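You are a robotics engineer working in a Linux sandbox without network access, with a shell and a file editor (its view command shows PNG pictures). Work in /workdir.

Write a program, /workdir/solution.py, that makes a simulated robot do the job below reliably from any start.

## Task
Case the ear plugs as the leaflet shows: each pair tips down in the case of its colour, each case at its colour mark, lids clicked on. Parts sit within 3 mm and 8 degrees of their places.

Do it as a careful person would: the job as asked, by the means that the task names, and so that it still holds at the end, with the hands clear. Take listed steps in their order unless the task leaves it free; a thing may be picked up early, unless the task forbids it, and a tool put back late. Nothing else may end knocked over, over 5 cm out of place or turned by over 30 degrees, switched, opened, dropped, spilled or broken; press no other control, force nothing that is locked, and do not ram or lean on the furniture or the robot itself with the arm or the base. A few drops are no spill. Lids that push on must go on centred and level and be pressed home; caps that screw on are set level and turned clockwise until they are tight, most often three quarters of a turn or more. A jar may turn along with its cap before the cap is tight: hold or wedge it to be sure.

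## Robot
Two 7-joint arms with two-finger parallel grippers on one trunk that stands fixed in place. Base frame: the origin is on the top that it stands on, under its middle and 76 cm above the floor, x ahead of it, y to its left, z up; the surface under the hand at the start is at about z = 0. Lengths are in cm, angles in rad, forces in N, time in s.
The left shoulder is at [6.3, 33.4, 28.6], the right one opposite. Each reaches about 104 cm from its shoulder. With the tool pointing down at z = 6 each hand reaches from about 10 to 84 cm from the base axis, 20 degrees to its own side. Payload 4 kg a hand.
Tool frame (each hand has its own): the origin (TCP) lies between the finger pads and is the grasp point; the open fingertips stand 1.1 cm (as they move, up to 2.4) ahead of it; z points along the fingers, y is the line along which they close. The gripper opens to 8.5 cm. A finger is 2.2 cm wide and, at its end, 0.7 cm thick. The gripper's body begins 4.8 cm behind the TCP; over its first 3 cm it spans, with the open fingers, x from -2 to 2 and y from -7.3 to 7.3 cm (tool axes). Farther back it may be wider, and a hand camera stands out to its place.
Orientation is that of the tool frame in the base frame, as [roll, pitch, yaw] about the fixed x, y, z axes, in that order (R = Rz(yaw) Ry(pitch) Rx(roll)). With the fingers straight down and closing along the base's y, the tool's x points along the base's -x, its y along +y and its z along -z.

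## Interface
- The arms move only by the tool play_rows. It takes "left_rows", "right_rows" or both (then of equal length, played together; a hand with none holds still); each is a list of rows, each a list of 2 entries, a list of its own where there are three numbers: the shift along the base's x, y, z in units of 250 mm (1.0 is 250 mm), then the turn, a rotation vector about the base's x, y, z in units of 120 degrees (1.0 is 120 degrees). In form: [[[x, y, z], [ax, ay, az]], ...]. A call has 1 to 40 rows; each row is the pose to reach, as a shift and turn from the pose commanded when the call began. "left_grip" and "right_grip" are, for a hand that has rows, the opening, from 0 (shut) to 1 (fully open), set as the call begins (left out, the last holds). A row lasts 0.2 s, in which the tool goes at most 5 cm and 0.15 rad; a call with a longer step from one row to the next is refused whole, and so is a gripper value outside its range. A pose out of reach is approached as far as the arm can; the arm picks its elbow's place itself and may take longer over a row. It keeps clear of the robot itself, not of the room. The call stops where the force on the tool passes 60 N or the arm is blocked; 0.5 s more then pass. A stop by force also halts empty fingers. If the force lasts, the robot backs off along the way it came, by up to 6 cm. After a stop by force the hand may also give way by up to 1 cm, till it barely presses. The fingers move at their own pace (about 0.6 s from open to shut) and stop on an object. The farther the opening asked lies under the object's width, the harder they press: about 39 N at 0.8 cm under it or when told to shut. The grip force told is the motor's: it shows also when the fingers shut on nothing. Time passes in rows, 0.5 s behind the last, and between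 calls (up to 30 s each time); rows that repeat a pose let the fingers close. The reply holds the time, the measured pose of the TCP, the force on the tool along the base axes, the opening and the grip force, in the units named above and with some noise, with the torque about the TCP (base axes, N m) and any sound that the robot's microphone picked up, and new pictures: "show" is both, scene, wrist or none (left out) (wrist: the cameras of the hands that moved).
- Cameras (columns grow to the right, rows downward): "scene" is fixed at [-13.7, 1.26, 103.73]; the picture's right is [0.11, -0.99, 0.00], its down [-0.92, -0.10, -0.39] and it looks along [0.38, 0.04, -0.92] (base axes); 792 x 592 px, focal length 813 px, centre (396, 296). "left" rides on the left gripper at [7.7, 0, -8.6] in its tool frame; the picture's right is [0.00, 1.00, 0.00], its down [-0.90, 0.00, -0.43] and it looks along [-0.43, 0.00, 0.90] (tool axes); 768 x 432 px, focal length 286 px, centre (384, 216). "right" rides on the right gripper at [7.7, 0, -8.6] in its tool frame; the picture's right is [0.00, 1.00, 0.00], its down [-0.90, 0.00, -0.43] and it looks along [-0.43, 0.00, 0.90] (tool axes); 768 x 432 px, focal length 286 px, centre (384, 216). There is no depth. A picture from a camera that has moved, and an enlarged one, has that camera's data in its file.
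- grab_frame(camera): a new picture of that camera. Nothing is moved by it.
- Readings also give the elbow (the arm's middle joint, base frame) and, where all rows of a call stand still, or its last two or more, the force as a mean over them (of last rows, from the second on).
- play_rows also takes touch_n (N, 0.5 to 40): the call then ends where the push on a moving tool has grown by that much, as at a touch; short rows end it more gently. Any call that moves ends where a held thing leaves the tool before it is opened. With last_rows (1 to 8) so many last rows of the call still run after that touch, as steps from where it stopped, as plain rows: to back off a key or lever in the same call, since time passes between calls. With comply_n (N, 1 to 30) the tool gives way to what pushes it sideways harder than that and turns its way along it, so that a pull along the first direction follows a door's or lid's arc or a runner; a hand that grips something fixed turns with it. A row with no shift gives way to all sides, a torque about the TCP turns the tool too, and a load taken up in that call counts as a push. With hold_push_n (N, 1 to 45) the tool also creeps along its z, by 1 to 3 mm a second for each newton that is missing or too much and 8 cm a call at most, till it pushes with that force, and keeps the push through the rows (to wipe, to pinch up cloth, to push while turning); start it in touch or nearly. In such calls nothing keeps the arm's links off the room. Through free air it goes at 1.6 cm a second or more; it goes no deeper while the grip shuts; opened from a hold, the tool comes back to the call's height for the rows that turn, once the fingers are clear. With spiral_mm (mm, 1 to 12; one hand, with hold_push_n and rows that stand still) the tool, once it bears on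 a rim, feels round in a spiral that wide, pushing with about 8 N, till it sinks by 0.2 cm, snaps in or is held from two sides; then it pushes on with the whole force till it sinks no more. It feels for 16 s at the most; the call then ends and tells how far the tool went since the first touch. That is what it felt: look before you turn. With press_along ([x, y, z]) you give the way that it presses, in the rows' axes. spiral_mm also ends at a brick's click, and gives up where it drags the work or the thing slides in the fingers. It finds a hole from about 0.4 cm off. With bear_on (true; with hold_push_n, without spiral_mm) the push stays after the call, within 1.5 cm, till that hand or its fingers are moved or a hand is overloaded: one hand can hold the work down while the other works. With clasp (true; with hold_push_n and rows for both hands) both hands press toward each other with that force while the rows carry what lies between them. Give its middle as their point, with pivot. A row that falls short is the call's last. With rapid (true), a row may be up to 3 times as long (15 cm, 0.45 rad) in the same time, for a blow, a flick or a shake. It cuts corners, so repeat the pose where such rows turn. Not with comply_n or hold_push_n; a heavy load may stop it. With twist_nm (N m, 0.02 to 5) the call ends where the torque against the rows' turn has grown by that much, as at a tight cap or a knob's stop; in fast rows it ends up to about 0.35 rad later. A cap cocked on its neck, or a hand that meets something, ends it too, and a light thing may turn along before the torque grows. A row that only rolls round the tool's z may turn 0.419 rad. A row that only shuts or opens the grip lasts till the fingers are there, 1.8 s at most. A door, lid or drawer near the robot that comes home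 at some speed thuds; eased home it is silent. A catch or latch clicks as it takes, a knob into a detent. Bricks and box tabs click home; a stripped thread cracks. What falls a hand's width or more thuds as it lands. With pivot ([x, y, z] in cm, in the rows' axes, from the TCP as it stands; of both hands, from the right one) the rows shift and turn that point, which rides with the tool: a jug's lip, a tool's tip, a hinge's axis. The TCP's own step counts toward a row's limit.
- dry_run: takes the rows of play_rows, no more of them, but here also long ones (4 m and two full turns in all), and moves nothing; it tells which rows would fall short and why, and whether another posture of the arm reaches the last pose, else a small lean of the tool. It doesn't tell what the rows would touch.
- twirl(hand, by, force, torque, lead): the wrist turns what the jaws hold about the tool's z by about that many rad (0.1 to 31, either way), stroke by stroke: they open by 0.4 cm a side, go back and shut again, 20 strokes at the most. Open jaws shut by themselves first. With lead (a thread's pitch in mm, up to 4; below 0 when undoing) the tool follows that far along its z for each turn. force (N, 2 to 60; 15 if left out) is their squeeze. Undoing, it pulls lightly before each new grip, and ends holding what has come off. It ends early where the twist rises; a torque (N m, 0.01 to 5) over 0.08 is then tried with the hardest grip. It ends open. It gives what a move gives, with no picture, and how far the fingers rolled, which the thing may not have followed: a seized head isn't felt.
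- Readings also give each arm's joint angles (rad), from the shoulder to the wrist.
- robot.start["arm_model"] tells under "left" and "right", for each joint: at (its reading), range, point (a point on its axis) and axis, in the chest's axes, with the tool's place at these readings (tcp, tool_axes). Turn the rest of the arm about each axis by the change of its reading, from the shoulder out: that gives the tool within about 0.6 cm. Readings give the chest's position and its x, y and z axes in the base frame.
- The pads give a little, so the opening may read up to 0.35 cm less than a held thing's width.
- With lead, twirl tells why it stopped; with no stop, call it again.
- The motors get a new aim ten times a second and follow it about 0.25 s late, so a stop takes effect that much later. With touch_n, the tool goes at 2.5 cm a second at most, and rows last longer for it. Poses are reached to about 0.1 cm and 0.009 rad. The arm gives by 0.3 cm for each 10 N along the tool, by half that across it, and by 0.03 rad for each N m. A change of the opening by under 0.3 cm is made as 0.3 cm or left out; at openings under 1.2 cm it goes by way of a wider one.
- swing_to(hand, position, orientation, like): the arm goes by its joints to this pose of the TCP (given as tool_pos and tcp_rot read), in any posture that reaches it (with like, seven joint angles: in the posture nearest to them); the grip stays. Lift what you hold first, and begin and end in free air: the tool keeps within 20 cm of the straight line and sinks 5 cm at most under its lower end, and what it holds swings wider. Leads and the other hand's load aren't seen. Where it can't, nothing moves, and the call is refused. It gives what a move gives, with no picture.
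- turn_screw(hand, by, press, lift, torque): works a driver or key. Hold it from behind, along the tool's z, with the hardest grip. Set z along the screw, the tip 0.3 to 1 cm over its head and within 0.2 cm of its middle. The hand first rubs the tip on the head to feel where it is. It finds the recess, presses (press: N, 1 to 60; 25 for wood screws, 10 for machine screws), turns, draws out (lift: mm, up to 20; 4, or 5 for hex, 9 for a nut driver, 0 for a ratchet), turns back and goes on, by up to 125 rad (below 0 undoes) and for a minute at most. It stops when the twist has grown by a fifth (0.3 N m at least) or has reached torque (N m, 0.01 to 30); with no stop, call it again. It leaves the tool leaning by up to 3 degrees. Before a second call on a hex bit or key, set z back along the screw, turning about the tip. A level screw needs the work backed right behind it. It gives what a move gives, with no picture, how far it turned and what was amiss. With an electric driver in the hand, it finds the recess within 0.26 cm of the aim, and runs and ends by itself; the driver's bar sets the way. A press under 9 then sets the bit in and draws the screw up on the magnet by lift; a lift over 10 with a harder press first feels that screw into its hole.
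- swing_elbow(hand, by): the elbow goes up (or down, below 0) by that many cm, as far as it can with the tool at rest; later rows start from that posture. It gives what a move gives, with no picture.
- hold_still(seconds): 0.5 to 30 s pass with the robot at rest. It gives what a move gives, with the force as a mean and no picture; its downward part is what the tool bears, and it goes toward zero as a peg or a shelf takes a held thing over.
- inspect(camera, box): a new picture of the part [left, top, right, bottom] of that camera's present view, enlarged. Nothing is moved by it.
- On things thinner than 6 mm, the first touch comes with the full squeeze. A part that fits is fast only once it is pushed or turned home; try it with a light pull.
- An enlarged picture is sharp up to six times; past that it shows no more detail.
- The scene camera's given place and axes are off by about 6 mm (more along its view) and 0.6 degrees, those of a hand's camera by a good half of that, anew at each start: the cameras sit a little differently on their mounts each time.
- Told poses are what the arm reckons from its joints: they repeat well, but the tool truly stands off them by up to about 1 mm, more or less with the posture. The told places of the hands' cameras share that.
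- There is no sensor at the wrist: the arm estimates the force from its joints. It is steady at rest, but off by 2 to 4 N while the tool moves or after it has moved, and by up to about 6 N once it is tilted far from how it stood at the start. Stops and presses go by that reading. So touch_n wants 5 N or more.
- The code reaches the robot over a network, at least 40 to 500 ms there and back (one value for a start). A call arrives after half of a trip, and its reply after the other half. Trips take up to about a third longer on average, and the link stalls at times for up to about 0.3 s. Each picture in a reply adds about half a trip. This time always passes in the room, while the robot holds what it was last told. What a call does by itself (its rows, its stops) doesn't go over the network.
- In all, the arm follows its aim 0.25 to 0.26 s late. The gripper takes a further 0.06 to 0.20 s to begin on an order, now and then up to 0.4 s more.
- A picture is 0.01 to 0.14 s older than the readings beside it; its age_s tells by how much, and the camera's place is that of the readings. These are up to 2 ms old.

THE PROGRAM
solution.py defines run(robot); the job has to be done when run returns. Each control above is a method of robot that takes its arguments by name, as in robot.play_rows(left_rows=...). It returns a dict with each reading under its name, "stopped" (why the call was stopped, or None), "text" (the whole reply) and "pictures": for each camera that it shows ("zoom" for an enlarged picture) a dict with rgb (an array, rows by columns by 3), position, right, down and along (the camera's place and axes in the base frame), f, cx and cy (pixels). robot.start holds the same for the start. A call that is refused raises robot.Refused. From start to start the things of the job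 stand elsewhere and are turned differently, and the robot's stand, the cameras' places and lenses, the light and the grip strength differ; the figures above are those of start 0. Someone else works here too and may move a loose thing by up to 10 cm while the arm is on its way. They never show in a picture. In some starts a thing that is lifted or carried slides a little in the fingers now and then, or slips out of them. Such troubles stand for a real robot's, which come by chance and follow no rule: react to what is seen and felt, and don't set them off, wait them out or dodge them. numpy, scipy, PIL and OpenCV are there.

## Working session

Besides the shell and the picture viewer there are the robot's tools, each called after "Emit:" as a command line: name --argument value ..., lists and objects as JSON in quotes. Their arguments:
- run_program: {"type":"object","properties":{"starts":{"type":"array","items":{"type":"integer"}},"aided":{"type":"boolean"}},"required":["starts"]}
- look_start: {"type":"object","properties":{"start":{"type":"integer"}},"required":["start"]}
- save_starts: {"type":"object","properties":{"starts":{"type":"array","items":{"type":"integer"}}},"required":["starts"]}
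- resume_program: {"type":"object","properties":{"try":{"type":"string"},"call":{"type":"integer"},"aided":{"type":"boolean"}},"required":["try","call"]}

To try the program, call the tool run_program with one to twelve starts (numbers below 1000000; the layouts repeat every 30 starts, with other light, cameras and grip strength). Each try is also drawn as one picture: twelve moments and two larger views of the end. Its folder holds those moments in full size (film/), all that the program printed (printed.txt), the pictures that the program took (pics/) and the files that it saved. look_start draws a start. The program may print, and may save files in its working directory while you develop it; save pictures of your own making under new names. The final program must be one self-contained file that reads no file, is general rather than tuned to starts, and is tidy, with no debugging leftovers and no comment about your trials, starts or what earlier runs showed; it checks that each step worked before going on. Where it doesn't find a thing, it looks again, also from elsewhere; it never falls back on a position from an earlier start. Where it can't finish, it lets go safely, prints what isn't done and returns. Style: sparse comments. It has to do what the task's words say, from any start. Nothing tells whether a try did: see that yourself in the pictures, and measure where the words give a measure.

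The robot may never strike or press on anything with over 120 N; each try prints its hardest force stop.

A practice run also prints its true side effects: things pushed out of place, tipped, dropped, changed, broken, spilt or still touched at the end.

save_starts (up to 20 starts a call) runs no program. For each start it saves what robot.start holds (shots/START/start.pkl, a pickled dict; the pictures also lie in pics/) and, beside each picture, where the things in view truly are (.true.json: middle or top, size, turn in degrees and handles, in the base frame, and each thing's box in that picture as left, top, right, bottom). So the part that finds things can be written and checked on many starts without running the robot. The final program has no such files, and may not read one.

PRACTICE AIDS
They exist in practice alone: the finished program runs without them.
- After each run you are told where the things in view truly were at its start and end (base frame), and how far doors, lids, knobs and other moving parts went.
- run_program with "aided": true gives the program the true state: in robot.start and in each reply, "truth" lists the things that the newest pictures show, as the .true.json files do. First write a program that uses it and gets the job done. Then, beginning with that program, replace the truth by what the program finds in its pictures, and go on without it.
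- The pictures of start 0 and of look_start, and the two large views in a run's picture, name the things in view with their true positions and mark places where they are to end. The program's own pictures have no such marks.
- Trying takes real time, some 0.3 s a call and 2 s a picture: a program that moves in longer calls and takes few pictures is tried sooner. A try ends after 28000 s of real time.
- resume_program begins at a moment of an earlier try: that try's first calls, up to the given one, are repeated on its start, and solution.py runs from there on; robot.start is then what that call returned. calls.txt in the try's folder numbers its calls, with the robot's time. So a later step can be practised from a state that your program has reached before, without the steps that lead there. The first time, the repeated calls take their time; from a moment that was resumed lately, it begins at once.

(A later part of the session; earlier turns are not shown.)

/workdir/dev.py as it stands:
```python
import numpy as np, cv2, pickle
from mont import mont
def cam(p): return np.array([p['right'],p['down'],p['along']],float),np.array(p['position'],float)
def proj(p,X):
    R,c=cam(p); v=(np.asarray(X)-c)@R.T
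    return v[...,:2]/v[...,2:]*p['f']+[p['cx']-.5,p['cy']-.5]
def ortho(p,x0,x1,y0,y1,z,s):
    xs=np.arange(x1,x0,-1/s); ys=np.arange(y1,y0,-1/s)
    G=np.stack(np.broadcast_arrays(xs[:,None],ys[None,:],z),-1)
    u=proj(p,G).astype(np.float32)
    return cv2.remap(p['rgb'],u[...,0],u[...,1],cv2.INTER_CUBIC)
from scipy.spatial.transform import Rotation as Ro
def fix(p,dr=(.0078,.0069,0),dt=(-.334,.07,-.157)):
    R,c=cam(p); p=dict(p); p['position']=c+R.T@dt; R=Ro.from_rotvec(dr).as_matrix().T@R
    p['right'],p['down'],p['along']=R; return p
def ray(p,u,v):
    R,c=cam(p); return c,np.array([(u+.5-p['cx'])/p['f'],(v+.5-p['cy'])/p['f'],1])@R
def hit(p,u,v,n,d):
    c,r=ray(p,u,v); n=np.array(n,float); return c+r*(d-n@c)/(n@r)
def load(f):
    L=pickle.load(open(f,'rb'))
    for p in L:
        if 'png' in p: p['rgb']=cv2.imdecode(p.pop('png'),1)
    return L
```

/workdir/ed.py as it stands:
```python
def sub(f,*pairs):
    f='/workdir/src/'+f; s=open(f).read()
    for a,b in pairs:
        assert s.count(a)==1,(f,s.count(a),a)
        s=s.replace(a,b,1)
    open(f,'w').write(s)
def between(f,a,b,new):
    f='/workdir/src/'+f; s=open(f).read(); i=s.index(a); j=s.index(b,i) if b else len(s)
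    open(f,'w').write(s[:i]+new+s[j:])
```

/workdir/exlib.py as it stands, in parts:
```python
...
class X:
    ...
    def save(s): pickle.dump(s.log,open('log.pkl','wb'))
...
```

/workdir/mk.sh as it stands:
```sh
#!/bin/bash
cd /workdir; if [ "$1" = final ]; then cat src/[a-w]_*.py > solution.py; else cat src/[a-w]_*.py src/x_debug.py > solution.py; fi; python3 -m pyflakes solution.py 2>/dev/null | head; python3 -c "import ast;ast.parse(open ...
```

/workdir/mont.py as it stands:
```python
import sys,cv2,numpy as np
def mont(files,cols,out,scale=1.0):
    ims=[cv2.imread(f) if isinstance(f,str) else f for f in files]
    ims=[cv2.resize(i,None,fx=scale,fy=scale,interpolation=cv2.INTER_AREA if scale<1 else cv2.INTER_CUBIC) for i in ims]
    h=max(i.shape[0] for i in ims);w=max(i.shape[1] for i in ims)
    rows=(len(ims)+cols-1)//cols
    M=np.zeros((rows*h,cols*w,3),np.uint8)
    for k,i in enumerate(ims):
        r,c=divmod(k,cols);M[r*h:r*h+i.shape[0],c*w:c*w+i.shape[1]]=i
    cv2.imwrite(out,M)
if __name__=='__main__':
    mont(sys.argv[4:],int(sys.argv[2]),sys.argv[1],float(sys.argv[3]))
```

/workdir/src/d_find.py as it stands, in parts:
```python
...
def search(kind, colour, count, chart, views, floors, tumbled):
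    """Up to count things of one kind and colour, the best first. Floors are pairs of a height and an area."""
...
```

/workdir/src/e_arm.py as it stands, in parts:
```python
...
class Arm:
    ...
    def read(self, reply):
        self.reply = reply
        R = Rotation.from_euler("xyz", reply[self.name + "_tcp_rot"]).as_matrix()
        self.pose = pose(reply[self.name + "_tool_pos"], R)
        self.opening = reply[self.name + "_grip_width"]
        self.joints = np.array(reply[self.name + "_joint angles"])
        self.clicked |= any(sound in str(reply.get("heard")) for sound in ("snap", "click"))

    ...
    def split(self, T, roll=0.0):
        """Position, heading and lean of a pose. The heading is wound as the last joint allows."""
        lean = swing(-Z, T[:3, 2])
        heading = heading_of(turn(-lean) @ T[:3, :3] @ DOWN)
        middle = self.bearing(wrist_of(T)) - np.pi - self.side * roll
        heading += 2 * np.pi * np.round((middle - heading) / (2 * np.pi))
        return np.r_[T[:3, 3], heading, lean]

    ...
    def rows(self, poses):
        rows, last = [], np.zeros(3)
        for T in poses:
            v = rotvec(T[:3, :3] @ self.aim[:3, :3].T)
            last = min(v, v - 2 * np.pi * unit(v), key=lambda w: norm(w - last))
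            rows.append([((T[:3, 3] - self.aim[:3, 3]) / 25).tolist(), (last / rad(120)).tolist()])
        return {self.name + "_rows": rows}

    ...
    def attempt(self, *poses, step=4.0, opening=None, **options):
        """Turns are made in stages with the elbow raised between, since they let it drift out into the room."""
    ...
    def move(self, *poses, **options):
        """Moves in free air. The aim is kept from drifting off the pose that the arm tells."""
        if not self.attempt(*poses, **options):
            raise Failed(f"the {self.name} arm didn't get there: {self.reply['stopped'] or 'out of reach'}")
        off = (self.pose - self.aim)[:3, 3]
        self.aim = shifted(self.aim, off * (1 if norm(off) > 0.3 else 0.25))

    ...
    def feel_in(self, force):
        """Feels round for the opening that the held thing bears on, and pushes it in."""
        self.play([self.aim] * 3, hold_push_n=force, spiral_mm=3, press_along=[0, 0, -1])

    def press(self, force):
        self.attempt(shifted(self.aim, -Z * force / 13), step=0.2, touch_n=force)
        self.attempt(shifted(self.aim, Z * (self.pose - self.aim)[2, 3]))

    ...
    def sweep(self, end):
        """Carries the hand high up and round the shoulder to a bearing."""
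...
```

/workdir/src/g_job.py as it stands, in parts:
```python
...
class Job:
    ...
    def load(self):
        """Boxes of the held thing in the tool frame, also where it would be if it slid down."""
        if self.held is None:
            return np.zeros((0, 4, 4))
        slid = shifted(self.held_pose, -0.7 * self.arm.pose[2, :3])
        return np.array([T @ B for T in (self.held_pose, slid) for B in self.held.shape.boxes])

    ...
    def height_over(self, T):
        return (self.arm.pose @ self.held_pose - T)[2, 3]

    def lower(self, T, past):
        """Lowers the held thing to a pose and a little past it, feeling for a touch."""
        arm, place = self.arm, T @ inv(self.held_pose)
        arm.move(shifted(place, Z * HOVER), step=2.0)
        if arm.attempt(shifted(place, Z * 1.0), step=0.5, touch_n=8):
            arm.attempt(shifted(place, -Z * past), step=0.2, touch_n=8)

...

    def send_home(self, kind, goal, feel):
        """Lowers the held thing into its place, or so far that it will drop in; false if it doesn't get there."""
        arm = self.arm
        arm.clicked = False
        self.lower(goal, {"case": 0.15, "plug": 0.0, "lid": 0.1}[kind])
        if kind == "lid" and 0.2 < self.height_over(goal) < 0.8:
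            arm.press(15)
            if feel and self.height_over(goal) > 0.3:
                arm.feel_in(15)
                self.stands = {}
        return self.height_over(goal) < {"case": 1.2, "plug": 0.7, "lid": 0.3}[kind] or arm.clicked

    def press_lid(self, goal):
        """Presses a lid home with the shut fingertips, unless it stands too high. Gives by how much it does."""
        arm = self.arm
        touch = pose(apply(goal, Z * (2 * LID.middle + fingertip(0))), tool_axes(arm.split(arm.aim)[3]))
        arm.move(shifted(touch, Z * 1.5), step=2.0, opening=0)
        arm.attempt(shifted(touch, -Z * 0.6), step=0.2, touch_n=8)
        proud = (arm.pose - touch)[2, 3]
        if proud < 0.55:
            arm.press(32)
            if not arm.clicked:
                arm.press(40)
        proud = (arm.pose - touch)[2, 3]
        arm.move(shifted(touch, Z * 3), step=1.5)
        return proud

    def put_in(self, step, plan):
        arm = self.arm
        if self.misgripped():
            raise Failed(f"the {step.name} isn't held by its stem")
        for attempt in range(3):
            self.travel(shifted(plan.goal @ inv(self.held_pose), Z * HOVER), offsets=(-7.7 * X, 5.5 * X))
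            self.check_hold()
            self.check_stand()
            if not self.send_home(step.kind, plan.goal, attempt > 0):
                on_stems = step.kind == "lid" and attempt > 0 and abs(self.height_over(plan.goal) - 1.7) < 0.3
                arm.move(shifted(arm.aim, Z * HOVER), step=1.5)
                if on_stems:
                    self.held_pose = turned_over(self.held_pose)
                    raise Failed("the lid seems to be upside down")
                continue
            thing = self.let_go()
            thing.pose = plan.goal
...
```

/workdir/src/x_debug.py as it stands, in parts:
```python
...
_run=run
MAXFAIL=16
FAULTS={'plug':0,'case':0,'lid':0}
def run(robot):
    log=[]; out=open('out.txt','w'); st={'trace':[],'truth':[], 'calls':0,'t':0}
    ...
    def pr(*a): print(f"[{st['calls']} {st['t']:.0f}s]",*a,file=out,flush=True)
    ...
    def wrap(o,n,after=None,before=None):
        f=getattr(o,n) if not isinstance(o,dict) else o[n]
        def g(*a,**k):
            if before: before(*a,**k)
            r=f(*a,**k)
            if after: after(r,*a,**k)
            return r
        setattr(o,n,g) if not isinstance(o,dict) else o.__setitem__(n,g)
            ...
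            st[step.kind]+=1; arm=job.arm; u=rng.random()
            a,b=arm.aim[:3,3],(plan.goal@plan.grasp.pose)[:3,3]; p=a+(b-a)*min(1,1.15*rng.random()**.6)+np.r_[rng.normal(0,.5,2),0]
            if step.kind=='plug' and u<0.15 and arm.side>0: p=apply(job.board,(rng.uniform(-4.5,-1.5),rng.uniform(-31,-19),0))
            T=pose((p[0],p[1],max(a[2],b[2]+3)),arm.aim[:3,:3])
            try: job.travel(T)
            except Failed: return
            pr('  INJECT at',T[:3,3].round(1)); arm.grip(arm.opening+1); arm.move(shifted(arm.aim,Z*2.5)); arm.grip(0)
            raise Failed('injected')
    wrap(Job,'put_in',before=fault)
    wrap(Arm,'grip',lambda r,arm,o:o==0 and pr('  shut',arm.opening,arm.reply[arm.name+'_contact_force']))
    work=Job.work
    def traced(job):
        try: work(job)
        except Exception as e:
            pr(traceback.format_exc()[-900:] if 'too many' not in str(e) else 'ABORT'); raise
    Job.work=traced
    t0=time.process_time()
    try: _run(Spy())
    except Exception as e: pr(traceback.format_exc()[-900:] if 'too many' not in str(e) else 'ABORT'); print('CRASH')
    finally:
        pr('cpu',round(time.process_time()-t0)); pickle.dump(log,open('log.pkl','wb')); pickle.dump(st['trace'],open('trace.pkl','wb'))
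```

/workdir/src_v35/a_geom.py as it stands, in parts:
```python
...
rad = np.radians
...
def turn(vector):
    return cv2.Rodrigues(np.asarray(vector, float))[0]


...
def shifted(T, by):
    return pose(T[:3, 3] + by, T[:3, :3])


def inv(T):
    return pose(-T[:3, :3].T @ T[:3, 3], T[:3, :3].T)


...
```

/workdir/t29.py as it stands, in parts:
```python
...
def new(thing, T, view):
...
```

```bash
cd /workdir && python3 - <<'E'
import glob,re,numpy as np
n=0;rows=[];offs=[]
for f in sorted(glob.glob('runs/0[3-5]*/out.txt')):
    L=open(f).read().split('\n'); step=''; seq=[]
    for l in L+['] == end']:
        if '] == ' in l:
            if 'lid' in step and seq:
                n+=1
                if any(s.startswith('home False') or 'spiral' in s for s in seq): rows.append((f.split('/')[1],step,seq))
            step=l.split('== ')[1]; seq=[]
        m=re.search(r'\] +(lower short.*?\]|home .*|held .*? dyaw \S+)',l)
        if m and 'lid' in step:
            s=re.sub(r' +',' ',m.group(1))
            if s.startswith('held'): s='err'+s.split('err')[1] if 'err' in s else 'held'
            seq.append(s)
        if 'lid' in step and ('sank' in l or 'spiral' in l or 'felt' in l): seq.append('spiral:'+l[-120:])
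print(n,len(rows))
for r in rows: print(r[0],r[1],' | '.join(r[2])[:520])
E
grep -c "" runs/04[89]*/calls.txt | tr '\n' ' '
```

```text
214 21
030_start26 teal lid err [-0.01 0.01 -0.01] ttilt 1 dyaw -0.5 | lower short 0.34 off [ 0.05 -0.04] | home False 0.33 off [ 0.08 -0.07] | err [0.03 0.08 0.07] ttilt 1 dyaw 0.0 | lower short 0.04 off [ 0.1 -0.05] | home True 0.04 off [ 0.1 -0.05]
030_start29 red lid err [-0.05 0.1 0.04] ttilt 0 dyaw 0.1 | lower short 0.38 off [ 0.05 -0.03] | home False 0.37 off [ 0.07 -0.05] | err [0.01 0.06 0.01] ttilt 0 dyaw 0.1 | lower short 0.06 off [ 0.01 -0.03] | home True 0.06 off [ 0.01 -0.03]
031_start9 white lid err [-0. -0.19 0.09] ttilt 0 dyaw 0.0 | lower short 0.48 off [0.02 0.05] | home False 0.47 off [0.05 0.05] | err [ 0. -0.2 0.04] ttilt 0 dyaw 0.0 | lower short 0.44 off [0.05 0.04] | home True 0.05 off [-0.08 -0.27]
032_start33 red lid err [-0.14 -0.14 0.03] ttilt 0 dyaw 0.0 | lower short 0.37 off [0.04 0.05] | home False 0.33 off [0.06 0.08] | err [-0.1 -0.12 0.01] ttilt 0 dyaw 0.0 | lower short 0.04 off [0.01 0.04] | home True 0.04 off [0.01 0.04]
032_start54 red lid err [ 0.01 0.13 -0.07] ttilt 1 dyaw 0.1 | lower short 1.10 off [-0.03 -0.04] | home False 1.10 off [-0.03 -0.04] | err [-0.04 0.09 -0.1 ] ttilt 1 dyaw 0.0 | lower short 1.07 off [-0.04 -0.12] | home False 1.07 off [-0.04 -0.12] | err [ 0. 0.15 -0.04] ttilt 1 dyaw -0.1 | lower short 1.16 off [ 0.04 -0.01] | home False 1.16 off [ 0.04 -0.01] | err [ 0.03 0.08 -0.02] ttilt 0 dyaw 0.0 | lower short -0.10 off [0.03 0.01] | err [-0.04 -0.05 0.04] ttilt 0 dyaw -0.7 | lower short -0.04 off [ 0. -0.02] | err [-0.02 -0. -0. 
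033_start71 red lid err [-0.06 -0.01 0.11] ttilt 0 dyaw -0.4 | lower short 0.39 off [0.01 0.01] | home False 0.37 off [0.03 0. ] | err [-0.03 0. 0.05] ttilt 0 dyaw -0.0 | lower short 0.09 off [ 0.03 -0.07] | home True 0.09 off [ 0.03 -0.07]
033_start71 teal lid err [-0.09 -0.07 0.06] ttilt 1 dyaw 0.7 | lower short 0.40 off [-0.01 0.13] | home False 0.34 off [0.01 0.09] | err [-0.05 -0.03 0.05] ttilt 0 dyaw -0.3 | lower short 0.32 off [0. 0.07] | home True -0.07 off [-0. 0.03]
033_start76 white lid err [-0.04 -0.01 0.05] ttilt 180 dyaw 0.0 | lower short 1.71 off [0.06 0.03] | home False 1.71 off [0.06 0.03] | err [-0.04 0.03 0.08] ttilt 180 dyaw 0.0 | lower short 1.77 off [0.02 0.08] | home False 1.77 off [0.02 0.08] | err [-0.01 0.02 0.09] ttilt 180 dyaw 0.0 | lower short 1.76 off [0.02 0. ] | home False 1.76 off [0.02 0. ] | err [-0.07 0.06 0.13] ttilt 180 dyaw 0.0 | lower short 0.06 off [0.04 0. ] | err [-0.04 0.02 0.06] ttilt 180 dyaw 0.1 | lower short 1.73 off [0.04 0.11] | home False 1.73 off [0.04 0.11
033_start84 purple lid err [ 0.04 -0.04 0.05] ttilt 178 dyaw 0.3 | lower short 1.68 off [ 0.04 -0.08] | home False 1.68 off [ 0.04 -0.08] | err [ 0.04 -0.07 0.02] ttilt 178 dyaw 0.3 | lower short 1.68 off [ 0.03 -0.18] | home False 1.68 off [ 0.03 -0.18] | err [ 0.07 -0.03 -0.04] ttilt 178 dyaw 0.3 | lower short 1.60 off [ 0.03 -0.28] | home False 1.60 off [ 0.03 -0.28] | err [-0.05 -0.03 0.06] ttilt 178 dyaw 0.3 | lower short 0.03 off [ 0.01 -0.12] | err [ 0.05 -0.15 0.09] ttilt 179 dyaw 0.0 | lower short 1.76 off [ 0.03 -0.12] | home F
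033_start84 white lid err [ 0.09 -0.11 0.02] ttilt 180 dyaw -0.2 | lower short 1.68 off [ 0.04 -0.09] | home False 1.68 off [ 0.04 -0.09] | err [ 0.04 -0.06 0.06] ttilt 179 dyaw -0.3 | lower short 1.61 off [ 0.14 -0.09] | home False 1.61 off [ 0.14 -0.09] | err [ 0.03 -0.01 0.01] ttilt 179 dyaw -0.3 | lower short 1.59 off [ 0.04 -0.09] | home False 1.59 off [ 0.04 -0.09] | err [-0.01 -0.09 0.05] ttilt 179 dyaw -0.4 | lower short -0.03 off [ 0.04 -0.01] | err [ 0.04 -0.13 0.08] ttilt 179 dyaw -0.1 | lower short 1.72 off [ 0.09 -0.11] | h
034_start84 white lid err [-0. -0.01 -0. ] ttilt 177 dyaw 0.1 | lower short 0.08 off [0.04 0.01] | err [-0.03 -0.04 0.02] ttilt 180 dyaw 0.1 | lower short 1.58 off [0.1 0.04] | home False 1.58 off [0.1 0.04] | err [-0.05 0. -0.05] ttilt 180 dyaw 0.1 | lower short 1.65 off [0.06 0.07] | home False 1.65 off [0.06 0.07] | err [ 0.04 -0.06 -0.11] ttilt 180 dyaw 0.1 | lower short -0.17 off [0.06 0.03] | err [ 0.12 -0.04 0.08] ttilt 87 dyaw -0.3 | lower short 0.13 off [-0.02 0. ] | err [-0.01 -0. -0.07] ttilt 1 dyaw 1.2 | lower short 2.10 off
035_start38 red lid err [0.01 0.03 0.07] ttilt 0 dyaw -0.0 | lower short 0.34 off [0. 0.] | home False 0.31 off [ 0.03 -0.03] | err [ 0.09 -0. 0.05] ttilt 0 dyaw -0.0 | lower short 0.06 off [ 0.07 -0.04] | home True 0.06 off [ 0.07 -0.04]
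035_start48 white lid err [-0.04 0.06 0.05] ttilt 0 dyaw 0.4 | lower short 0.43 off [-0.02 0.02] | home False 0.42 off [-0.01 0.03] | err [-0.01 -0. 0.08] ttilt 0 dyaw 0.4 | lower short 0.40 off [-0.01 0.04] | home True 0.13 off [0.01 0.03]
035_start53 teal lid err [ 0.08 -0.02 -0.01] ttilt 1 dyaw -0.0 | lower short 0.43 off [-0. 0.02] | home False 0.43 off [ 0.07 -0.05] | err [ 0.07 -0.04 0.04] ttilt 1 dyaw -0.0 | lower short 0.03 off [-0.02 0.01] | home True 0.03 off [-0.02 0.01]
035_start97 white lid err [-0.04 0.02 0.12] ttilt 0 dyaw -0.1 | lower short 0.50 off [0.05 0.01] | home False 0.43 off [-0.01 -0.01] | err [-0.04 0.01 0.07] ttilt 2 dyaw 0.1 | lower short 0.11 off [0.01 0.02] | home True 0.11 off [0.01 0.02]
045_start24 white lid err [0.11 0.04 0.08] ttilt 0 dyaw 0.3 | lower short 0.36 off [-0.03 -0.05] | home False 0.34 off [ 0. -0.09] | err [0.12 0.01 0.03] ttilt 0 dyaw 0.3 | lower short 0.03 off [ 0.05 -0.05] | home True 0.03 off [ 0.05 -0.05]
046_start29 teal lid err [ 0.04 -0.02 0.09] ttilt 0 dyaw -0.3 | lower short 0.82 off [0.16 0.15] | home False 0.82 off [0.16 0.15] | err [ 0.06 -0.01 0.08] ttilt 0 dyaw -0.3 | lower short 0.79 off [0.09 0.17] | home True 0.21 off [0.11 0.68] | err [ 0.01 -0.02 0.11] ttilt 0 dyaw -0.2 | lower short 2.81 off [ 0.02 -0.1 ] | home False 2.81 off [ 0.02 -0.1 ] | err [ 0.02 -0.01 0.09] ttilt 0 dyaw -0.1 | lower short 2.80 off [-0.01 -0.1 ] | home False 2.80 off [-0.01 -0.1 ] | err [ 0.06 -0.02 0.14] ttilt 0 dyaw -0.2 | lower short 2.79 off [
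046_start29 teal lid err [0.02 0.11 0.25] ttilt 4 dyaw -0.3 | lower short 2.16 off [0.05 0.14] | home False 2.16 off [0.05 0.14] | err [0.04 0.07 0.21] ttilt 4 dyaw -0.3 | lower short 0.69 off [ 0.09 -0.01] | home True 0.20 off [-0.02 0.21]
047_start178 purple lid err [ 0.01 -0.06 1. ] ttilt 0 dyaw -0.5 | lower short 3.79 off [0.15 0.16] | home False 3.79 off [0.15 0.16] | err [0.04 0.46 1. ] ttilt 29 dyaw 0.4 | lower short 3.76 off [-0.17 -0.02] | home False 3.76 off [-0.17 -0.02] | err [0.04 0.39 1.05] ttilt 29 dyaw 0.2 | lower short 3.77 off [0. 0.02] | home False 3.77 off [0. 0.02] | err [0.04 0.46 1.01] ttilt 29 dyaw 0.2 | lower short 2.12 off [ 0.04 -0.03] | err [0.03 0.43 1. ] ttilt 29 dyaw -0.7 | lower short 2.16 off [ 0.02 -0.07] | err [0.02 0.45 1.01] ttilt 29 dyaw
047_start59 red lid err [-0.01 -0.01 -0.04] ttilt 0 dyaw -0.0 | lower short 0.31 off [ 0. -0.02] | home False 0.30 off [ 0.03 -0.05] | err [ 0.01 -0.1 0.06] ttilt 0 dyaw -0.0 | lower short 0.01 off [ 0.05 -0.05] | home True 0.01 off [ 0.05 -0.05]
053_start202 red lid err [0.1 0.05 0.07] ttilt 0 dyaw 0.3 | lower short 0.35 off [ 0.02 -0.07] | home False 0.34 off [ 0.06 -0.1 ] | err [ 0.12 -0.01 0.03] ttilt 0 dyaw 0.2 | lower short 0.04 off [ 0.03 -0.03] | home True 0.04 off [ 0.03 -0.03]
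runs/048_start199/calls.txt:599 runs/048_start201/calls.txt:654 runs/048_start202/calls.txt:3 runs/048_start203/calls.txt:670 runs/048_start204/calls.txt:790 runs/048_start205/calls.txt:655 runs/048_start206/calls.txt:632 runs/048_start207/calls.txt:660 runs/048_start208/calls.txt:700 runs/048_start209/calls.txt:820 
```

```bash
cd /workdir && sed -n '520,541p' runs/048_start201/calls.txt | tr '\n' ';'; ls runs/048_start201/pics | grep png | tail -40 | tr '\n' ' '; cat lib.py; sed -n 1,60p src/c_vision.py
```

```text
520 594.7 s dry_run;521 596.5 s play_rows;522 596.7 s inspect;523 597.0 s grab_frame;524 598.8 s play_rows;525 600.7 s play_rows;526 602.7 s play_rows;527 604.4 s play_rows;528 605.5 s play_rows;529 616.9 s play_rows;530 618.0 s play_rows;531 619.5 s play_rows;532 621.0 s play_rows;533 623.9 s play_rows;534 626.6 s play_rows;535 627.7 s play_rows;536 629.1 s play_rows;537 629.7 s dry_run;538 632.8 s play_rows;539 635.8 s play_rows;540 637.3 s play_rows;541 637.5 s grab_frame;478_zoom.png 479_left.png 485_zoom.png 493_zoom.png 495_zoom.png 504_zoom.png 505_left.png 511_zoom.png 517_left.png 520_left.png 524_left.png 528_left.png 531_left.png 535_left.png 538_left.png 546_zoom.png 549_zoom.png 558_zoom.png 559_left.png 569_zoom.png 570_left.png 590_left.png 593_left.png 597_left.png 601_left.png 604_left.png 608_left.png 611_left.png 619_zoom.png 621_zoom.png 631_zoom.png 632_left.png 649_zoom.png 651_zoom.png 661_zoom.png 662_left.png 679_zoom.png 681_zoom.png 691_zoom.png 692_left.png import glob,pickle,time,sys,os
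for _f in sorted(glob.glob('/workdir/src/[a-w]_*.py')): exec(compile(open(_f).read(),_f,'exec'))
from dev import load
from mont import mont
STANDS={4:(24.3,-5),15:(24.3,-5),18:(24.3,-5),27:(24.3,-5),7:(29.3,-5),12:(24.3,5),17:(24.3,5),0:(29.3,0),14:(29.3,0),23:(29.3,0),28:(24.3,0)}
class Fake:
    def __init__(s,name): s.name=name; s.mount=np.eye(4); s.calibrated=False
def mkview(p,arm):
    arm.pose,arm.opening=p['tool'],p['opening']; v=View(p,arm); v.p=p; return v
def draw(v,items,mask=True,k=1):
    im=cv2.resize(np.ascontiguousarray(v.p['rgb'][...,::-1] if hasattr(v,'p') else v.rgb[...,::-1].astype(np.uint8)),None,fx=k,fy=k,interpolation=cv2.INTER_CUBIC)
    if mask:
        cs,_=cv2.findContours(v.hidden,cv2.RETR_LIST,cv2.CHAIN_APPROX_NONE); cv2.drawContours(im,[c*k for c in cs],-1,(0,255,255),1)
    for sh,T in items:
        for P,n,c in outlines(sh,T,v,'any'):
            for u in v.project(P): cv2.circle(im,tuple(np.clip(np.round((u+.5)*k-.5),-9999,9999).astype(int).tolist()),0 if k==1 else 1,(0,255,0),-1)
    return im
def sets():
    for f in sorted(glob.glob('/workdir/runs/009_*/log.pkl')+glob.glob('/workdir/runs/010_*/log.pkl')):
        yield int(f.split('start')[1].split('/')[0]),load(f)
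NAMES={'case':'sample case','plug':'sample ear plug','lid':'sample case lid'}
def cmp(th,TR):
    ts=[t for t in TR if t['name']==NAMES[th.kind]]
    if not ts: return None,None,None,None
    t=min(ts,key=lambda t:norm(th.centre-t['centre']))
    dy=(np.degrees(heading_of(th.pose))-t['yaw']+90)%180-90 if th.kind!='plug' else 0
    return t,th.centre-t['centre'],np.degrees(th.tilt)-t['tilt'],dy


# ---------------------------------------------------------------- pictures

def cue(rgb, name):
    """Grows by about 1 from the surroundings to a thing of that colour."""
    r, g, b = np.moveaxis(rgb, -1, 0)
    total = r + g + b + 30
    if name == "red":
        return np.minimum(np.minimum(r - g, r - b), r - 2 * g + b) / total / 0.3
    if name == "teal":
        return (np.minimum(g, b) - r) / total / 0.22
    if name == "purple":
        return np.minimum(b - g, 2 * (r - g)) / total / 0.18
    if name == "wood":
        return np.clip((r - b) / total / 0.14, 0, 1) - np.clip(cue(rgb, "red"), 0, 1)
    if name == "dark":
        return -np.log(total) / 0.5
    return np.log(np.minimum(np.minimum(r, g), b) + 10) / (0.7 if name == "white" else 0.2)


def camera_pose(picture):
    return pose(picture["position"], turn(rotvec(np.c_[picture["right"], picture["down"], picture["along"]])))


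class View:
    """A hand camera's picture, with a mask of what the fingers hide."""

    def __init__(self, picture, arm):
        self.arm, self.tool = arm, arm.pose
        self.rgb = cv2.GaussianBlur(np.asarray(picture["rgb"], np.float32), (0, 0), 0.7)
        self.told = camera_pose(picture)
        self.f, self.centre = picture["f"], np.array([picture["cx"], picture["cy"]]) - 0.5
        self.hidden = np.zeros(self.rgb.shape[:2], np.uint8)
        self.hide(self.tool @ np.concatenate([fingers(arm.opening), HAND[:1]]), 0.0 if arm.calibrated else 0.5)

    @property
    def camera(self):
        return self.told @ self.arm.mount

    def project(self, points):
        q = apply(inv(self.camera), points)
        return q[..., :2] / np.maximum(q[..., 2:], 0.5) * self.f + self.centre

    def scale(self, point):
        return self.f / max(apply(inv(self.camera), point)[2], 0.5)

    def hide(self, boxes, margin):
        for B in boxes:
            corners = self.project(apply(B, CUBE * (1 + margin / norm(B[:3, :3].T))))
            cv2.fillConvexPoly(self.hidden, cv2.convexHull(np.clip(corners, -2e4, 2e4).astype(np.int32)), 1)

    def without(self, boxes, margin=0.1):
        view = copy.copy(self)
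        view.hidden = self.hidden.copy()
        view.hide(boxes, margin)
        return view

    def shows(self, point):
        eye = self.camera[:3, 3]
```

```bash
cd /workdir && python3 - <<'E'
from PIL import Image
import json
d='runs/048_start201/pics/'
ns=['528_left','601_left','559_left','570_left']
for n in ns: print(n,json.load(open(d+n+'.json'))['position'])
im=Image.new('RGB',(1536,864))
for k,n in enumerate(ns): im.paste(Image.open(d+n+'.png'),(768*(k%2),432*(k//2)))
im.save('v/a.png')
E
```

```text
528_left [24.34, -18.76, 18.09]
601_left [24.29, -18.8, 18.08]
559_left [17.77, -3.48, 19.12]
570_left [17.82, -3.52, 19.11]
```

View /workdir/v/a.png

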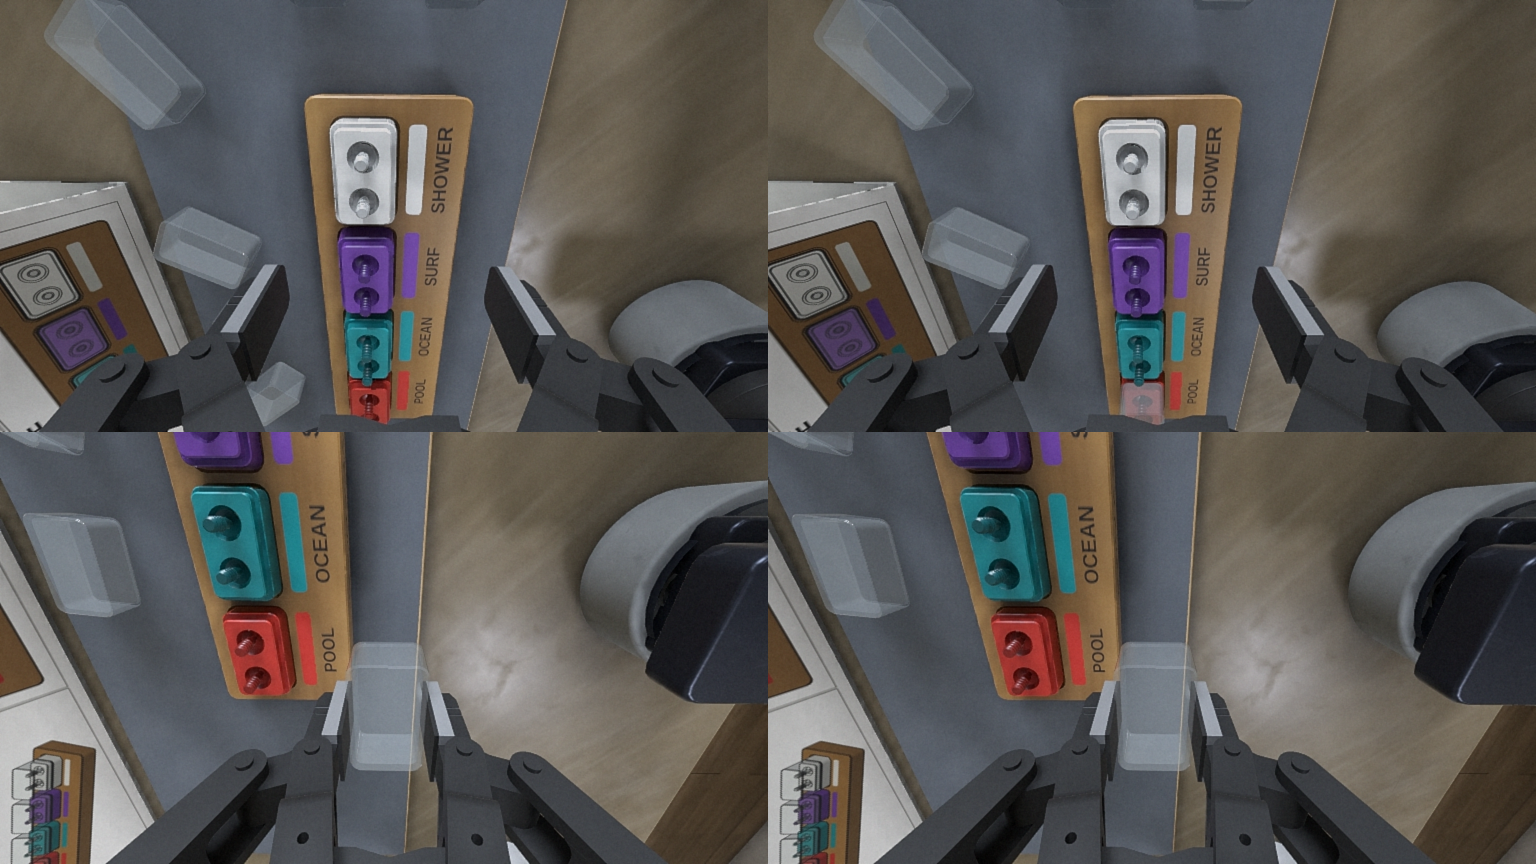

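```bash
cd /workdir && python3 - <<'E'
from ed import *
between('g_job.py','    def send_home(self','    def press_lid',
'''    def send_home(self, kind, goal, attempt):
        """Lowers the held thing into its place, or so far that it will drop in; false if it doesn't get there."""
        arm = self.arm
        arm.clicked = False
        self.lower(goal, {"case": 0.15, "plug": 0.0, "lid": 0.1}[kind])
        if kind == "lid" and 0.2 < self.height_over(goal) < 0.8:
            arm.press(15)
            if attempt > 0:
                self.feel_round(goal, attempt > 1)
        return self.height_over(goal) < {"case": 1.2, "plug": 0.7, "lid": 0.3}[kind] or arm.clicked

    def feel_round(self, goal, rubbing):
        """Tries a lid that bears on its case's rim a little to each side. Rubbing it round can drag the stand."""
        arm = self.arm
        for a in rad((0, 180, 90, 270, 45, 225, 135, 315)):
            if self.height_over(goal) < 0.25 or arm.clicked:
                return
            if rubbing:
                self.stands = {}
                return arm.feel_in(15)
            place = shifted(goal, 0.18 * turn(Z * a) @ X) @ inv(self.held_pose)
            arm.move(shifted(arm.aim, Z * 0.6), shifted(place, Z * 0.9), step=0.5)
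            arm.attempt(shifted(place, -Z * 0.1), step=0.2, touch_n=8)

''')
sub('g_job.py',("self.send_home(step.kind, plan.goal, attempt > 0)","self.send_home(step.kind, plan.goal, attempt)"))
s=open('src/x_debug.py').read()
s=s.replace("    wrap(Job,'put_in',before=fault)\n","""    wrap(Job,'put_in',before=fault)
    def off(job,step,plan):
        if step.kind=='lid' and LIDOFF:
            d=rng.uniform(*LIDOFF)*turn(Z*rng.uniform(0,7))@X; plan.goal=shifted(plan.goal,d); pr('  FAIL? offset',d.round(2))
    wrap(Job,'put_in',before=off)
""").replace("MAXFAIL=16\n","MAXFAIL=16\nLIDOFF=(0.12,0.26)\n")
open('src/x_debug.py','w').write(s)
E
./mk.sh
```

```text
1765 solution.py
```

Emit:
run_program --starts '[908,910,924,933,938]' --aided true

```text
start 908: the program ran to its end; ended at 864 s after 749 calls; force stops 0; side effects: none; picture: runs/054_start908/film.png
truly, at the start (base frame, cm): sample case middle [21.3, 22.4, 2.1], turned -105.0 degrees; sample ear plug middle [22.9, -37.6, 2.4], turned -108.0 degrees; sample ear plug middle [35.0, -20.6, 2.4], turned 0.0 degrees; sample case middle [34.7, 14.5, 2.1], turned -98.0 degrees; sample ear plug middle [24.1, -24.0, 2.4], turned 99.0 degrees; sample ear plug middle [35.0, -40.9, 1.5], turned -44.0 degrees; sample case middle [31.2, 22.6, 2.1], turned 48.0 degrees; sample ear plug middle [24.8, -42.2, 0.6], turned 170.0 degrees; sample ear plug middle [32.7, -28.2, 2.6], turned -90.0 degrees; sample case middle [24.5, 13.2, 2.1], turned 75.0 degrees; sample ear plug middle [24.3, -28.6, 2.4], turned 83.0 degrees; sample ear plug middle [29.3, -37.3, 2.4], turned -133.0 degrees; sample case lid middle [41.5, 9.7, 2.1], turned 122.0 degrees; sample case lid middle [40.3, -0.6,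 2.1], turned -96.0 degrees; sample case lid middle [40.3, -9.4, 2.1], turned -87.0 degrees; sample case lid middle [40.3, -18.2, 2.1], turned -92.0 degrees
truly, at the end (base frame, cm): sample case middle [30.5, 4.3, 3.5], turned -90.0 degrees; sample ear plug middle [30.5, 3.2, 4.4], turned 4.0 degrees; sample ear plug middle [30.5, 5.5, 4.4], turned 33.0 degrees; sample case middle [30.6, -1.9, 3.5], turned -90.0 degrees; sample ear plug middle [30.6, -3.1, 4.4], turned 106.0 degrees; sample ear plug middle [30.6, -0.8, 4.4], turned -64.0 degrees; sample case middle [30.6, -8.1, 3.5], turned 90.0 degrees; sample ear plug middle [30.6, -9.2, 4.4], turned 28.0 degrees; sample ear plug middle [30.6, -6.9, 4.4], turned -83.0 degrees; sample case middle [30.6, -14.4, 3.5], turned 90.0 degrees; sample ear plug middle [30.5, -15.5, 4.4], turned 78.0 degrees; sample ear plug middle [30.6, -13.2, 4.4], turned -43.0 degrees; sample case lid middle [30.6, -8.1, 5.4], turned 90.0 degrees; sample case lid middle [30.6, -1.9, 5.3], turned -90.0 degrees; sample case lid middle [30.5, 4.3, 5.3], turned -90.0 degrees; sample case lid middle [30.6, -14.4, 5.3], turned -90.0 degrees
teal lid: the clear lid isn't where it was
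All done.

start 910: the program ran to its end; ended at 656 s after 607 calls; force stops 0; side effects: none; picture: runs/054_start910/film.png
truly, at the start (base frame, cm): sample case middle [26.6, 27.5, 2.1], turned 85.0 degrees; sample ear plug middle [23.2, -34.3, 2.4], turned -95.0 degrees; sample ear plug middle [30.3, -23.3, 2.4], turned -91.0 degrees; sample case middle [34.3, 17.4, 2.1], turned 64.0 degrees; sample ear plug middle [26.3, -21.2, 2.4], turned -21.0 degrees; sample ear plug middle [28.9, -39.8, 2.4], turned 59.0 degrees; sample case middle [34.6, 25.6, 2.1], turned -180.0 degrees; sample ear plug middle [36.6, -29.5, 2.4], turned 51.0 degrees; sample case middle [20.7, 22.9, 2.1], turned -112.0 degrees; sample ear plug middle [32.7, -32.4, 2.6], turned -90.0 degrees; sample case lid middle [40.3, 8.2, 2.1], turned -86.0 degrees; sample case lid middle [41.7, -0.6, 2.1], turned -156.0 degrees; sample case lid middle [40.3, -9.4, 2.1], turned -87.0 degrees; sample case lid middle [38.5, -18.1, 2.1], turned 143.0 degrees; sample stand middle [29.3, -5.0, 2.0], turned -90.0 degrees; grey parts board middle [32.5, -5.0, 1.4], turned -90.0 degrees
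truly, at the end (base frame, cm): sample case middle [30.5, 4.3, 3.5], turned 90.0 degrees; sample case middle [30.5, -2.0, 3.5], turned 90.0 degrees; sample case middle [30.5, -8.1, 3.5], turned -90.0 degrees; sample ear plug middle [30.5, -9.2, 4.4], turned -137.0 degrees; sample ear plug middle [30.5, -6.9, 4.4], turned 47.0 degrees; sample case middle [30.5, -14.4, 3.5], turned -90.0 degrees; sample ear plug middle [30.5, -13.2, 4.4], turned 154.0 degrees; sample ear plug middle [30.5, -15.5, 4.4], turned -98.0 degrees; sample case lid middle [30.5, -14.4, 5.3], turned -90.0 degrees; sample case lid middle [30.5, -8.1, 5.3], turned -90.0 degrees; sample case lid middle [30.5, 4.3, 5.4], turned -90.0 degrees; sample case lid middle [30.5, -2.0, 5.4], turned 90.0 degrees; table tripod middle [30.1, -62.7, 18.2], turned -90.0 degrees
truly, parts that move: camera head turns from -45 (shut) to 45 (open) degrees: -0 at the start, -0 to -0 on the way, -0 at the end; right mouse button slides from 0 (shut) to 1 (open) mm: -0 at the start, -0 to -0 on the way, -0 at the end
All done.

start 924: the program ran to its end; ended at 742 s after 653 calls; force stops 0; side effects: none; picture: runs/054_start924/film.png
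truly, at the start (base frame, cm): sample case middle [18.1, 22.4, 2.1], turned -69.0 degrees; sample ear plug middle [17.9, -34.6, 2.4], turned 171.0 degrees; sample ear plug middle [33.6, -24.7, 2.4], turned 154.0 degrees; sample case middle [28.2, 12.6, 2.1], turned -111.0 degrees; sample ear plug middle [17.2, -22.0, 2.4], turned -43.0 degrees; sample ear plug middle [24.5, -37.9, 2.4], turned -51.0 degrees; sample case middle [24.9, 23.2, 2.1], turned -62.0 degrees; sample ear plug middle [20.8, -41.1, 1.5], turned 41.0 degrees; sample ear plug middle [27.7, -28.2, 2.6], turned -90.0 degrees; sample case middle [13.9, 10.2, 1.6], turned 94.0 degrees; sample ear plug middle [17.6, -26.9, 2.4], turned 2.0 degrees; sample ear plug middle [33.5, -33.1, 2.4], turned -104.0 degrees; sample case lid middle [35.3, 8.2, 2.1], turned -86.0 degrees; sample case lid middle [36.4, -0.1, 2.1], turned 10.0 degrees; sample case lid middle [35.3, -9.4, 2.1], turned -87.0 degrees; sample case lid middle [39.0, -19.0, 2.1], turned -74.0 degrees
truly, at the end (base frame, cm): sample case middle [25.5, 4.3, 3.5], turned -90.0 degrees; sample ear plug middle [25.5, 3.2, 4.4], turned 82.0 degrees; sample ear plug middle [25.5, 5.4, 4.4], turned 158.0 degrees; sample case middle [25.5, -1.9, 3.5], turned -90.0 degrees; sample ear plug middle [25.5, -0.8, 4.4], turned -41.0 degrees; sample ear plug middle [25.5, -3.1, 4.4], turned -45.0 degrees; sample case middle [25.6, -8.2, 3.5], turned -90.0 degrees; sample ear plug middle [25.5, -7.0, 4.4], turned 42.0 degrees; sample ear plug middle [25.5, -9.3, 4.4], turned -94.0 degrees; sample case middle [25.5, -14.3, 3.5], turned 90.0 degrees; sample ear plug middle [25.5, -13.1, 4.4], turned 2.0 degrees; sample ear plug middle [25.5, -15.5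, 4.4], turned -100.0 degrees; sample case lid middle [25.5, 4.3, 5.3], turned -90.0 degrees; sample case lid middle [25.5, -14.3, 5.3], turned 90.0 degrees; sample case lid middle [25.5, -1.9, 5.3], turned -90.0 degrees; sample case lid middle [25.6, -8.2, 5.3], turned -90.0 degrees
All done.

start 933: the program ran to its end; ended at 901 s after 691 calls; force stops 0; side effects: none; picture: runs/054_start933/film.png
truly, at the start (base frame, cm): sample case middle [29.3, 23.0, 2.1], turned 116.0 degrees; sample ear plug middle [21.3, -31.5, 2.4], turned -5.0 degrees; sample ear plug middle [32.7, -24.0, 2.6], turned -90.0 degrees; sample case middle [34.7, 14.5, 2.1], turned -98.0 degrees; sample ear plug middle [22.5, -25.3, 2.4], turned 54.0 degrees; sample ear plug middle [37.8, -41.1, 1.5], turned -176.0 degrees; sample case middle [35.1, 23.8, 2.1], turned -94.0 degrees; sample ear plug middle [30.4, -38.4, 2.4], turned 115.0 degrees; sample ear plug middle [32.7, -28.2, 2.6], turned -90.0 degrees; sample case middle [18.9, 13.3, 1.7], turned -103.0 degrees; sample ear plug middle [26.3, -28.2, 2.6], turned -90.0 degrees; sample ear plug middle [36.6, -30.7, 2.4], turned 17.0 degrees; sample case lid middle [41.0, 10.5, 2.1], turned 100.0 degrees; sample case lid middle [41.0, 1.3, 2.1], turned 87.0 degrees; sample case lid middle [40.3, -9.4, 2.1], turned -87.0 degrees; sample case lid middle [43.2, -17.1, 2.1], turned 152.0 degrees
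truly, at the end (base frame, cm): sample case middle [30.5, 4.4, 3.5], turned 90.0 degrees; sample case middle [30.5, -1.8, 3.5], turned -90.0 degrees; sample case middle [30.6, -8.0, 3.5], turned -90.0 degrees; sample ear plug middle [30.5, -9.1, 4.4], turned 70.0 degrees; sample ear plug middle [30.5, -6.9, 4.4], turned -94.0 degrees; sample case middle [30.6, -14.3, 3.5], turned -90.0 degrees; sample ear plug middle [30.6, -15.4, 4.4], turned -104.0 degrees; sample ear plug middle [30.6, -13.1, 4.4], turned 13.0 degrees; sample case lid middle [30.5, 4.4, 5.4], turned 90.0 degrees; sample case lid middle [30.5, -1.8, 5.3], turned 90.0 degrees; sample case lid middle [30.6, -8.0, 5.4], turned -90.0 degrees; sample case lid middle [30.6, -14.3, 5.4], turned 90.0 degrees; table tripod middle [30.1, -62.7, 18.2], turned -90.0 degrees
All done.

start 938: the program ran to its end; ended at 944 s after 829 calls; force stops 0; side effects: none; picture: runs/054_start938/film.png
truly, at the start (base frame, cm): sample case middle [21.3, 22.4, 2.1], turned -105.0 degrees; sample ear plug middle [22.9, -37.6, 2.4], turned -108.0 degrees; sample ear plug middle [35.0, -20.6, 2.4], turned 0.0 degrees; sample case middle [34.7, 14.5, 2.1], turned -98.0 degrees; sample ear plug middle [24.1, -24.0, 2.4], turned 99.0 degrees; sample ear plug middle [35.0, -40.9, 1.5], turned -44.0 degrees; sample case middle [31.2, 22.6, 2.1], turned 48.0 degrees; sample ear plug middle [24.8, -42.2, 0.6], turned 170.0 degrees; sample ear plug middle [32.7, -28.2, 2.6], turned -90.0 degrees; sample case middle [24.5, 13.2, 2.1], turned 75.0 degrees; sample ear plug middle [24.3, -28.6, 2.4], turned 83.0 degrees; sample ear plug middle [29.3, -37.3, 2.4], turned -133.0 degrees; sample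 case lid middle [41.5, 9.7, 2.1], turned 122.0 degrees; sample case lid middle [40.3, -0.6, 2.1], turned -96.0 degrees; sample case lid middle [40.3, -9.4, 2.1], turned -87.0 degrees; sample case lid middle [40.3, -18.2, 2.1], turned -92.0 degrees
truly, at the end (base frame, cm): sample case middle [30.5, 4.3, 3.5], turned -90.0 degrees; sample ear plug middle [30.5, 3.1, 4.4], turned -108.0 degrees; sample ear plug middle [30.5, 5.5, 4.4], turned 17.0 degrees; sample case middle [30.6, -2.0, 3.5], turned -90.0 degrees; sample ear plug middle [30.5, -3.1, 4.4], turned -178.0 degrees; sample ear plug middle [30.5, -0.8, 4.4], turned -71.0 degrees; sample case middle [30.6, -8.2, 3.5], turned 90.0 degrees; sample ear plug middle [30.6, -9.3, 4.4], turned -88.0 degrees; sample ear plug middle [30.6, -7.0, 4.4], turned -79.0 degrees; sample case middle [30.6, -14.4, 3.5], turned 90.0 degrees; sample ear plug middle [30.5, -15.5, 4.4], turned 88.0 degrees; sample ear plug middle [30.5, -13.2, 4.4], turned -58.0 degrees; sample case lid middle [30.6, -14.4, 5.4], turned 90.0 degrees; sample case lid middle [30.5, 4.3, 5.3], turned -90.0 degrees; sample case lid middle [30.6, -2.0, 5.3], turned -90.0 degrees; sample case lid middle [30.6, -8.2, 5.4], turned -90.0 degrees
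purple plug: the right arm didn't get there: stopped in row 5 (right hand): the held thing left the tool; the commanded pose is now the measured one
purple plug: the purple plug isn't where it was
All done.
```

```bash
cd /workdir && for d in runs/054_*; do echo $d; awk '/== red lid/,0' $d/out.txt | grep -v "plan\|seen\|shut\|stand \[.*\] 0\.\|cal \|press 32\|stock" | sed -e 's/\[\([0-9]*\) [0-9]*s\] */\1 /' -e 's/\. play_rows.*as much as.*/T/' -e 's/\. play_rows.*snap.*/SNAP/' -e 's/held.*//' -e 's/stand \[.*//' -e 's/press 15.*/P/' | grep -v "^[0-9]* *$" | sed -e 's/^[0-9]* //' | tr '\n' ' ' | sed -e 's/== /\n  /g' -e 's/  */ /g' | cut -c1-330; echo; done
```

```text
runs/054_start908

 red lid FAIL? offset [0.16 0.01 0. ] T lower short 0.42 off [0.02 0. ] P T home False 0.41 off [ 0.01 -0.02] T lower short 0.36 off [-0.01 0. ] P T T home True 0.01 off [-0.19 -0.02] T T pressed True -0.06 
 teal lid FAIL the clear lid isn't where it was w 4.68 FAIL? offset [0.08 0.16 0. ] T lower short 0.38 off [ 0.03 -0.02] P T home False 0.36 off [ 0.01 -0. ] T lower short 0.45 off [0.02 0.06] P T T T T home True 0.06 off [-0.01 -0.11] T T pressed True -0.07 
 purple lid FAIL? offset [ 0.12 -0.08 0. ] T lower short 0.43 off [0.02 0.09] P T home True 0.27 off [0.01 0.09] T T pressed True 0.05 
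 white lid FAIL? offset [ 0.06 -0.12 0. ] lower short 0.04 off [0.01 0.06] home True 0.04 off [0.01 0.06] T T pressed True -0.07 cpu 81 

runs/054_start910

 red lid FAIL? offset [-0.02 0.13 0. ] lower short 0.09 off [ 0.02 -0.06] home True 0.09 off [ 0.02 -0.06] T T pressed True 0.05 
 teal lid FAIL? offset [-0.15 0.02 0. ] T lower short 0.35 off [ 0.09 -0. ] P T home True 0.01 off [ 0.14 -0.06] SNAP T T pressed True 0.04 
 purple lid FAIL? offset [0.01 0.18 0. ] T lower short 0.49 off [ 0.04 -0.09] P T home False 0.40 off [ 0.04 -0.16] lower short 0.17 off [ 0.03 -0.18] home True 0.17 off [ 0.03 -0.18] T T pressed True -0.07 
 white lid FAIL? offset [ 0.22 -0.01 0. ] T lower short 0.46 off [ 0.01 -0.02] P T home False 0.45 off [ 0.01 -0.04] T lower short 0.44 off [-0.04 -0.04] P T T home True 0.07 off [-0.16 -0.13] T T pressed True -0.06 cpu 67 

runs/054_start924

 red lid FAIL? offset [-0.05 -0.17 0. ] T lower short 0.47 off [ 0.03 -0.01] P T home False 0.46 off [ 0.08 -0.04] T lower short 0.45 off [ 0.06 -0.04] P T T T home True 0.07 off [0.08 0.16] T T pressed True -0.09 
 teal lid FAIL? offset [ 0.12 -0.22 0. ] T lower short 0.46 off [ 0.02 -0.04] P T home False 0.47 off [ 0.05 -0.07] T lower short 0.40 off [ 0.08 -0.05] P T T T T T T T home True 0.02 off [-0.02 0.16] T T pressed True -0.10 
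 purple lid FAIL? offset [0.2 0.05 0. ] T lower short 0.47 off [0.02 0.05] P T home False 0.46 off [0.02 0.06] T lower short 0.52 off [0.04 0.04] P T T T T T T home True 0.15 off [-0.13 -0.15] T T pressed True -0.06 
 white lid FAIL? offset [0.13 0.13 0. ] T lower short 0.44 off [ 0.02 -0.02] P T home False 0.42 off [-0. -0.03] T lower short 0.42 off [-0. -0.05] P T T home True 0.02 off [-0.2 -0.05] T T pressed True -0.09 cpu 57 

runs/054_start933

 red lid FAIL? offset [ 0.14 -0.1 0. ] T lower short 0.41 off [-0.01 0.03] P T home False 0.41 off [ 0.01 -0.02] T lower short 0.46 off [0.02 0.04] P T T home True 0.06 off [-0.14 -0.02] SNAP T T pressed True 0.09 
 teal lid FAIL? offset [0.11 0.14 0. ] T lower short 0.34 off [ 0.04 -0.05] P T home False 0.32 off [ 0.07 -0.05] T lower short 0.37 off [ 0.08 -0.04] P T T home True -0.01 off [-0.13 -0.08] T T pressed True -0.01 
 purple lid FAIL? offset [ 0.15 -0.12 0. ] T lower short 0.41 off [ 0.02 -0.08] P T home False 0.41 off [ 0.08 -0.12] T lower short 0.40 off [ 0.07 -0.04] P T T T T T T T T T home False 0.42 off [ 0.23 -0.27] T lower short 0.39 off [ 0.06 -0.08] P T . play_rows [[-0.3, -0.5, 1.4]] ['the left tool went since the first touch: [-0.
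 white lid FAIL? offset [ 0.07 -0.18 0. ] T lower short 0.43 off [ 0.06 -0.06] P T home False 0.44 off [ 0.08 -0.09] T lower short 0.30 off [0.05 0.07] P T T T home True 0.02 off [0.03 0.11] SNAP T T pressed True 0.12 cpu 64 

runs/054_start938

 red lid FAIL? offset [-0.15 0.11 0. ] T lower short 0.45 off [0. 0.02] P T home False 0.45 off [ 0.04 -0. ] T lower short 0.48 off [ 0.01 -0.03] P T home True 0.06 off [ 0.16 -0.05] T T pressed True -0.16 
 teal lid FAIL? offset [ 0.07 -0.2 0. ] T lower short 0.48 off [-0.02 -0.01] P T home False 0.45 off [ 0.04 -0.05] T lower short 0.45 off [-0.01 0.02] P T T T home True 0.12 off [0.04 0.1 ] T T pressed True -0.19 
 purple lid FAIL? offset [0.17 0.11 0. ] T lower short 0.43 off [0.03 0.03] P T home False 0.42 off [ 0.06 -0.01] T lower short 0.40 off [ 0. -0.01] P T T T T T T home True 0.06 off [-0.08 -0.21] SNAP T T pressed True -0.09 
 white lid FAIL? offset [0.25 0.05 0. ] lower short 0.32 off [ 0.05 -0.01] P T home False 0.31 off [ 0.01 -0.01] lower short 0.34 off [ 0.03 -0.02] P T T home True -0.03 off [-0.17 -0.09] SNAP T T pressed True -0.09 cpu 98 
```

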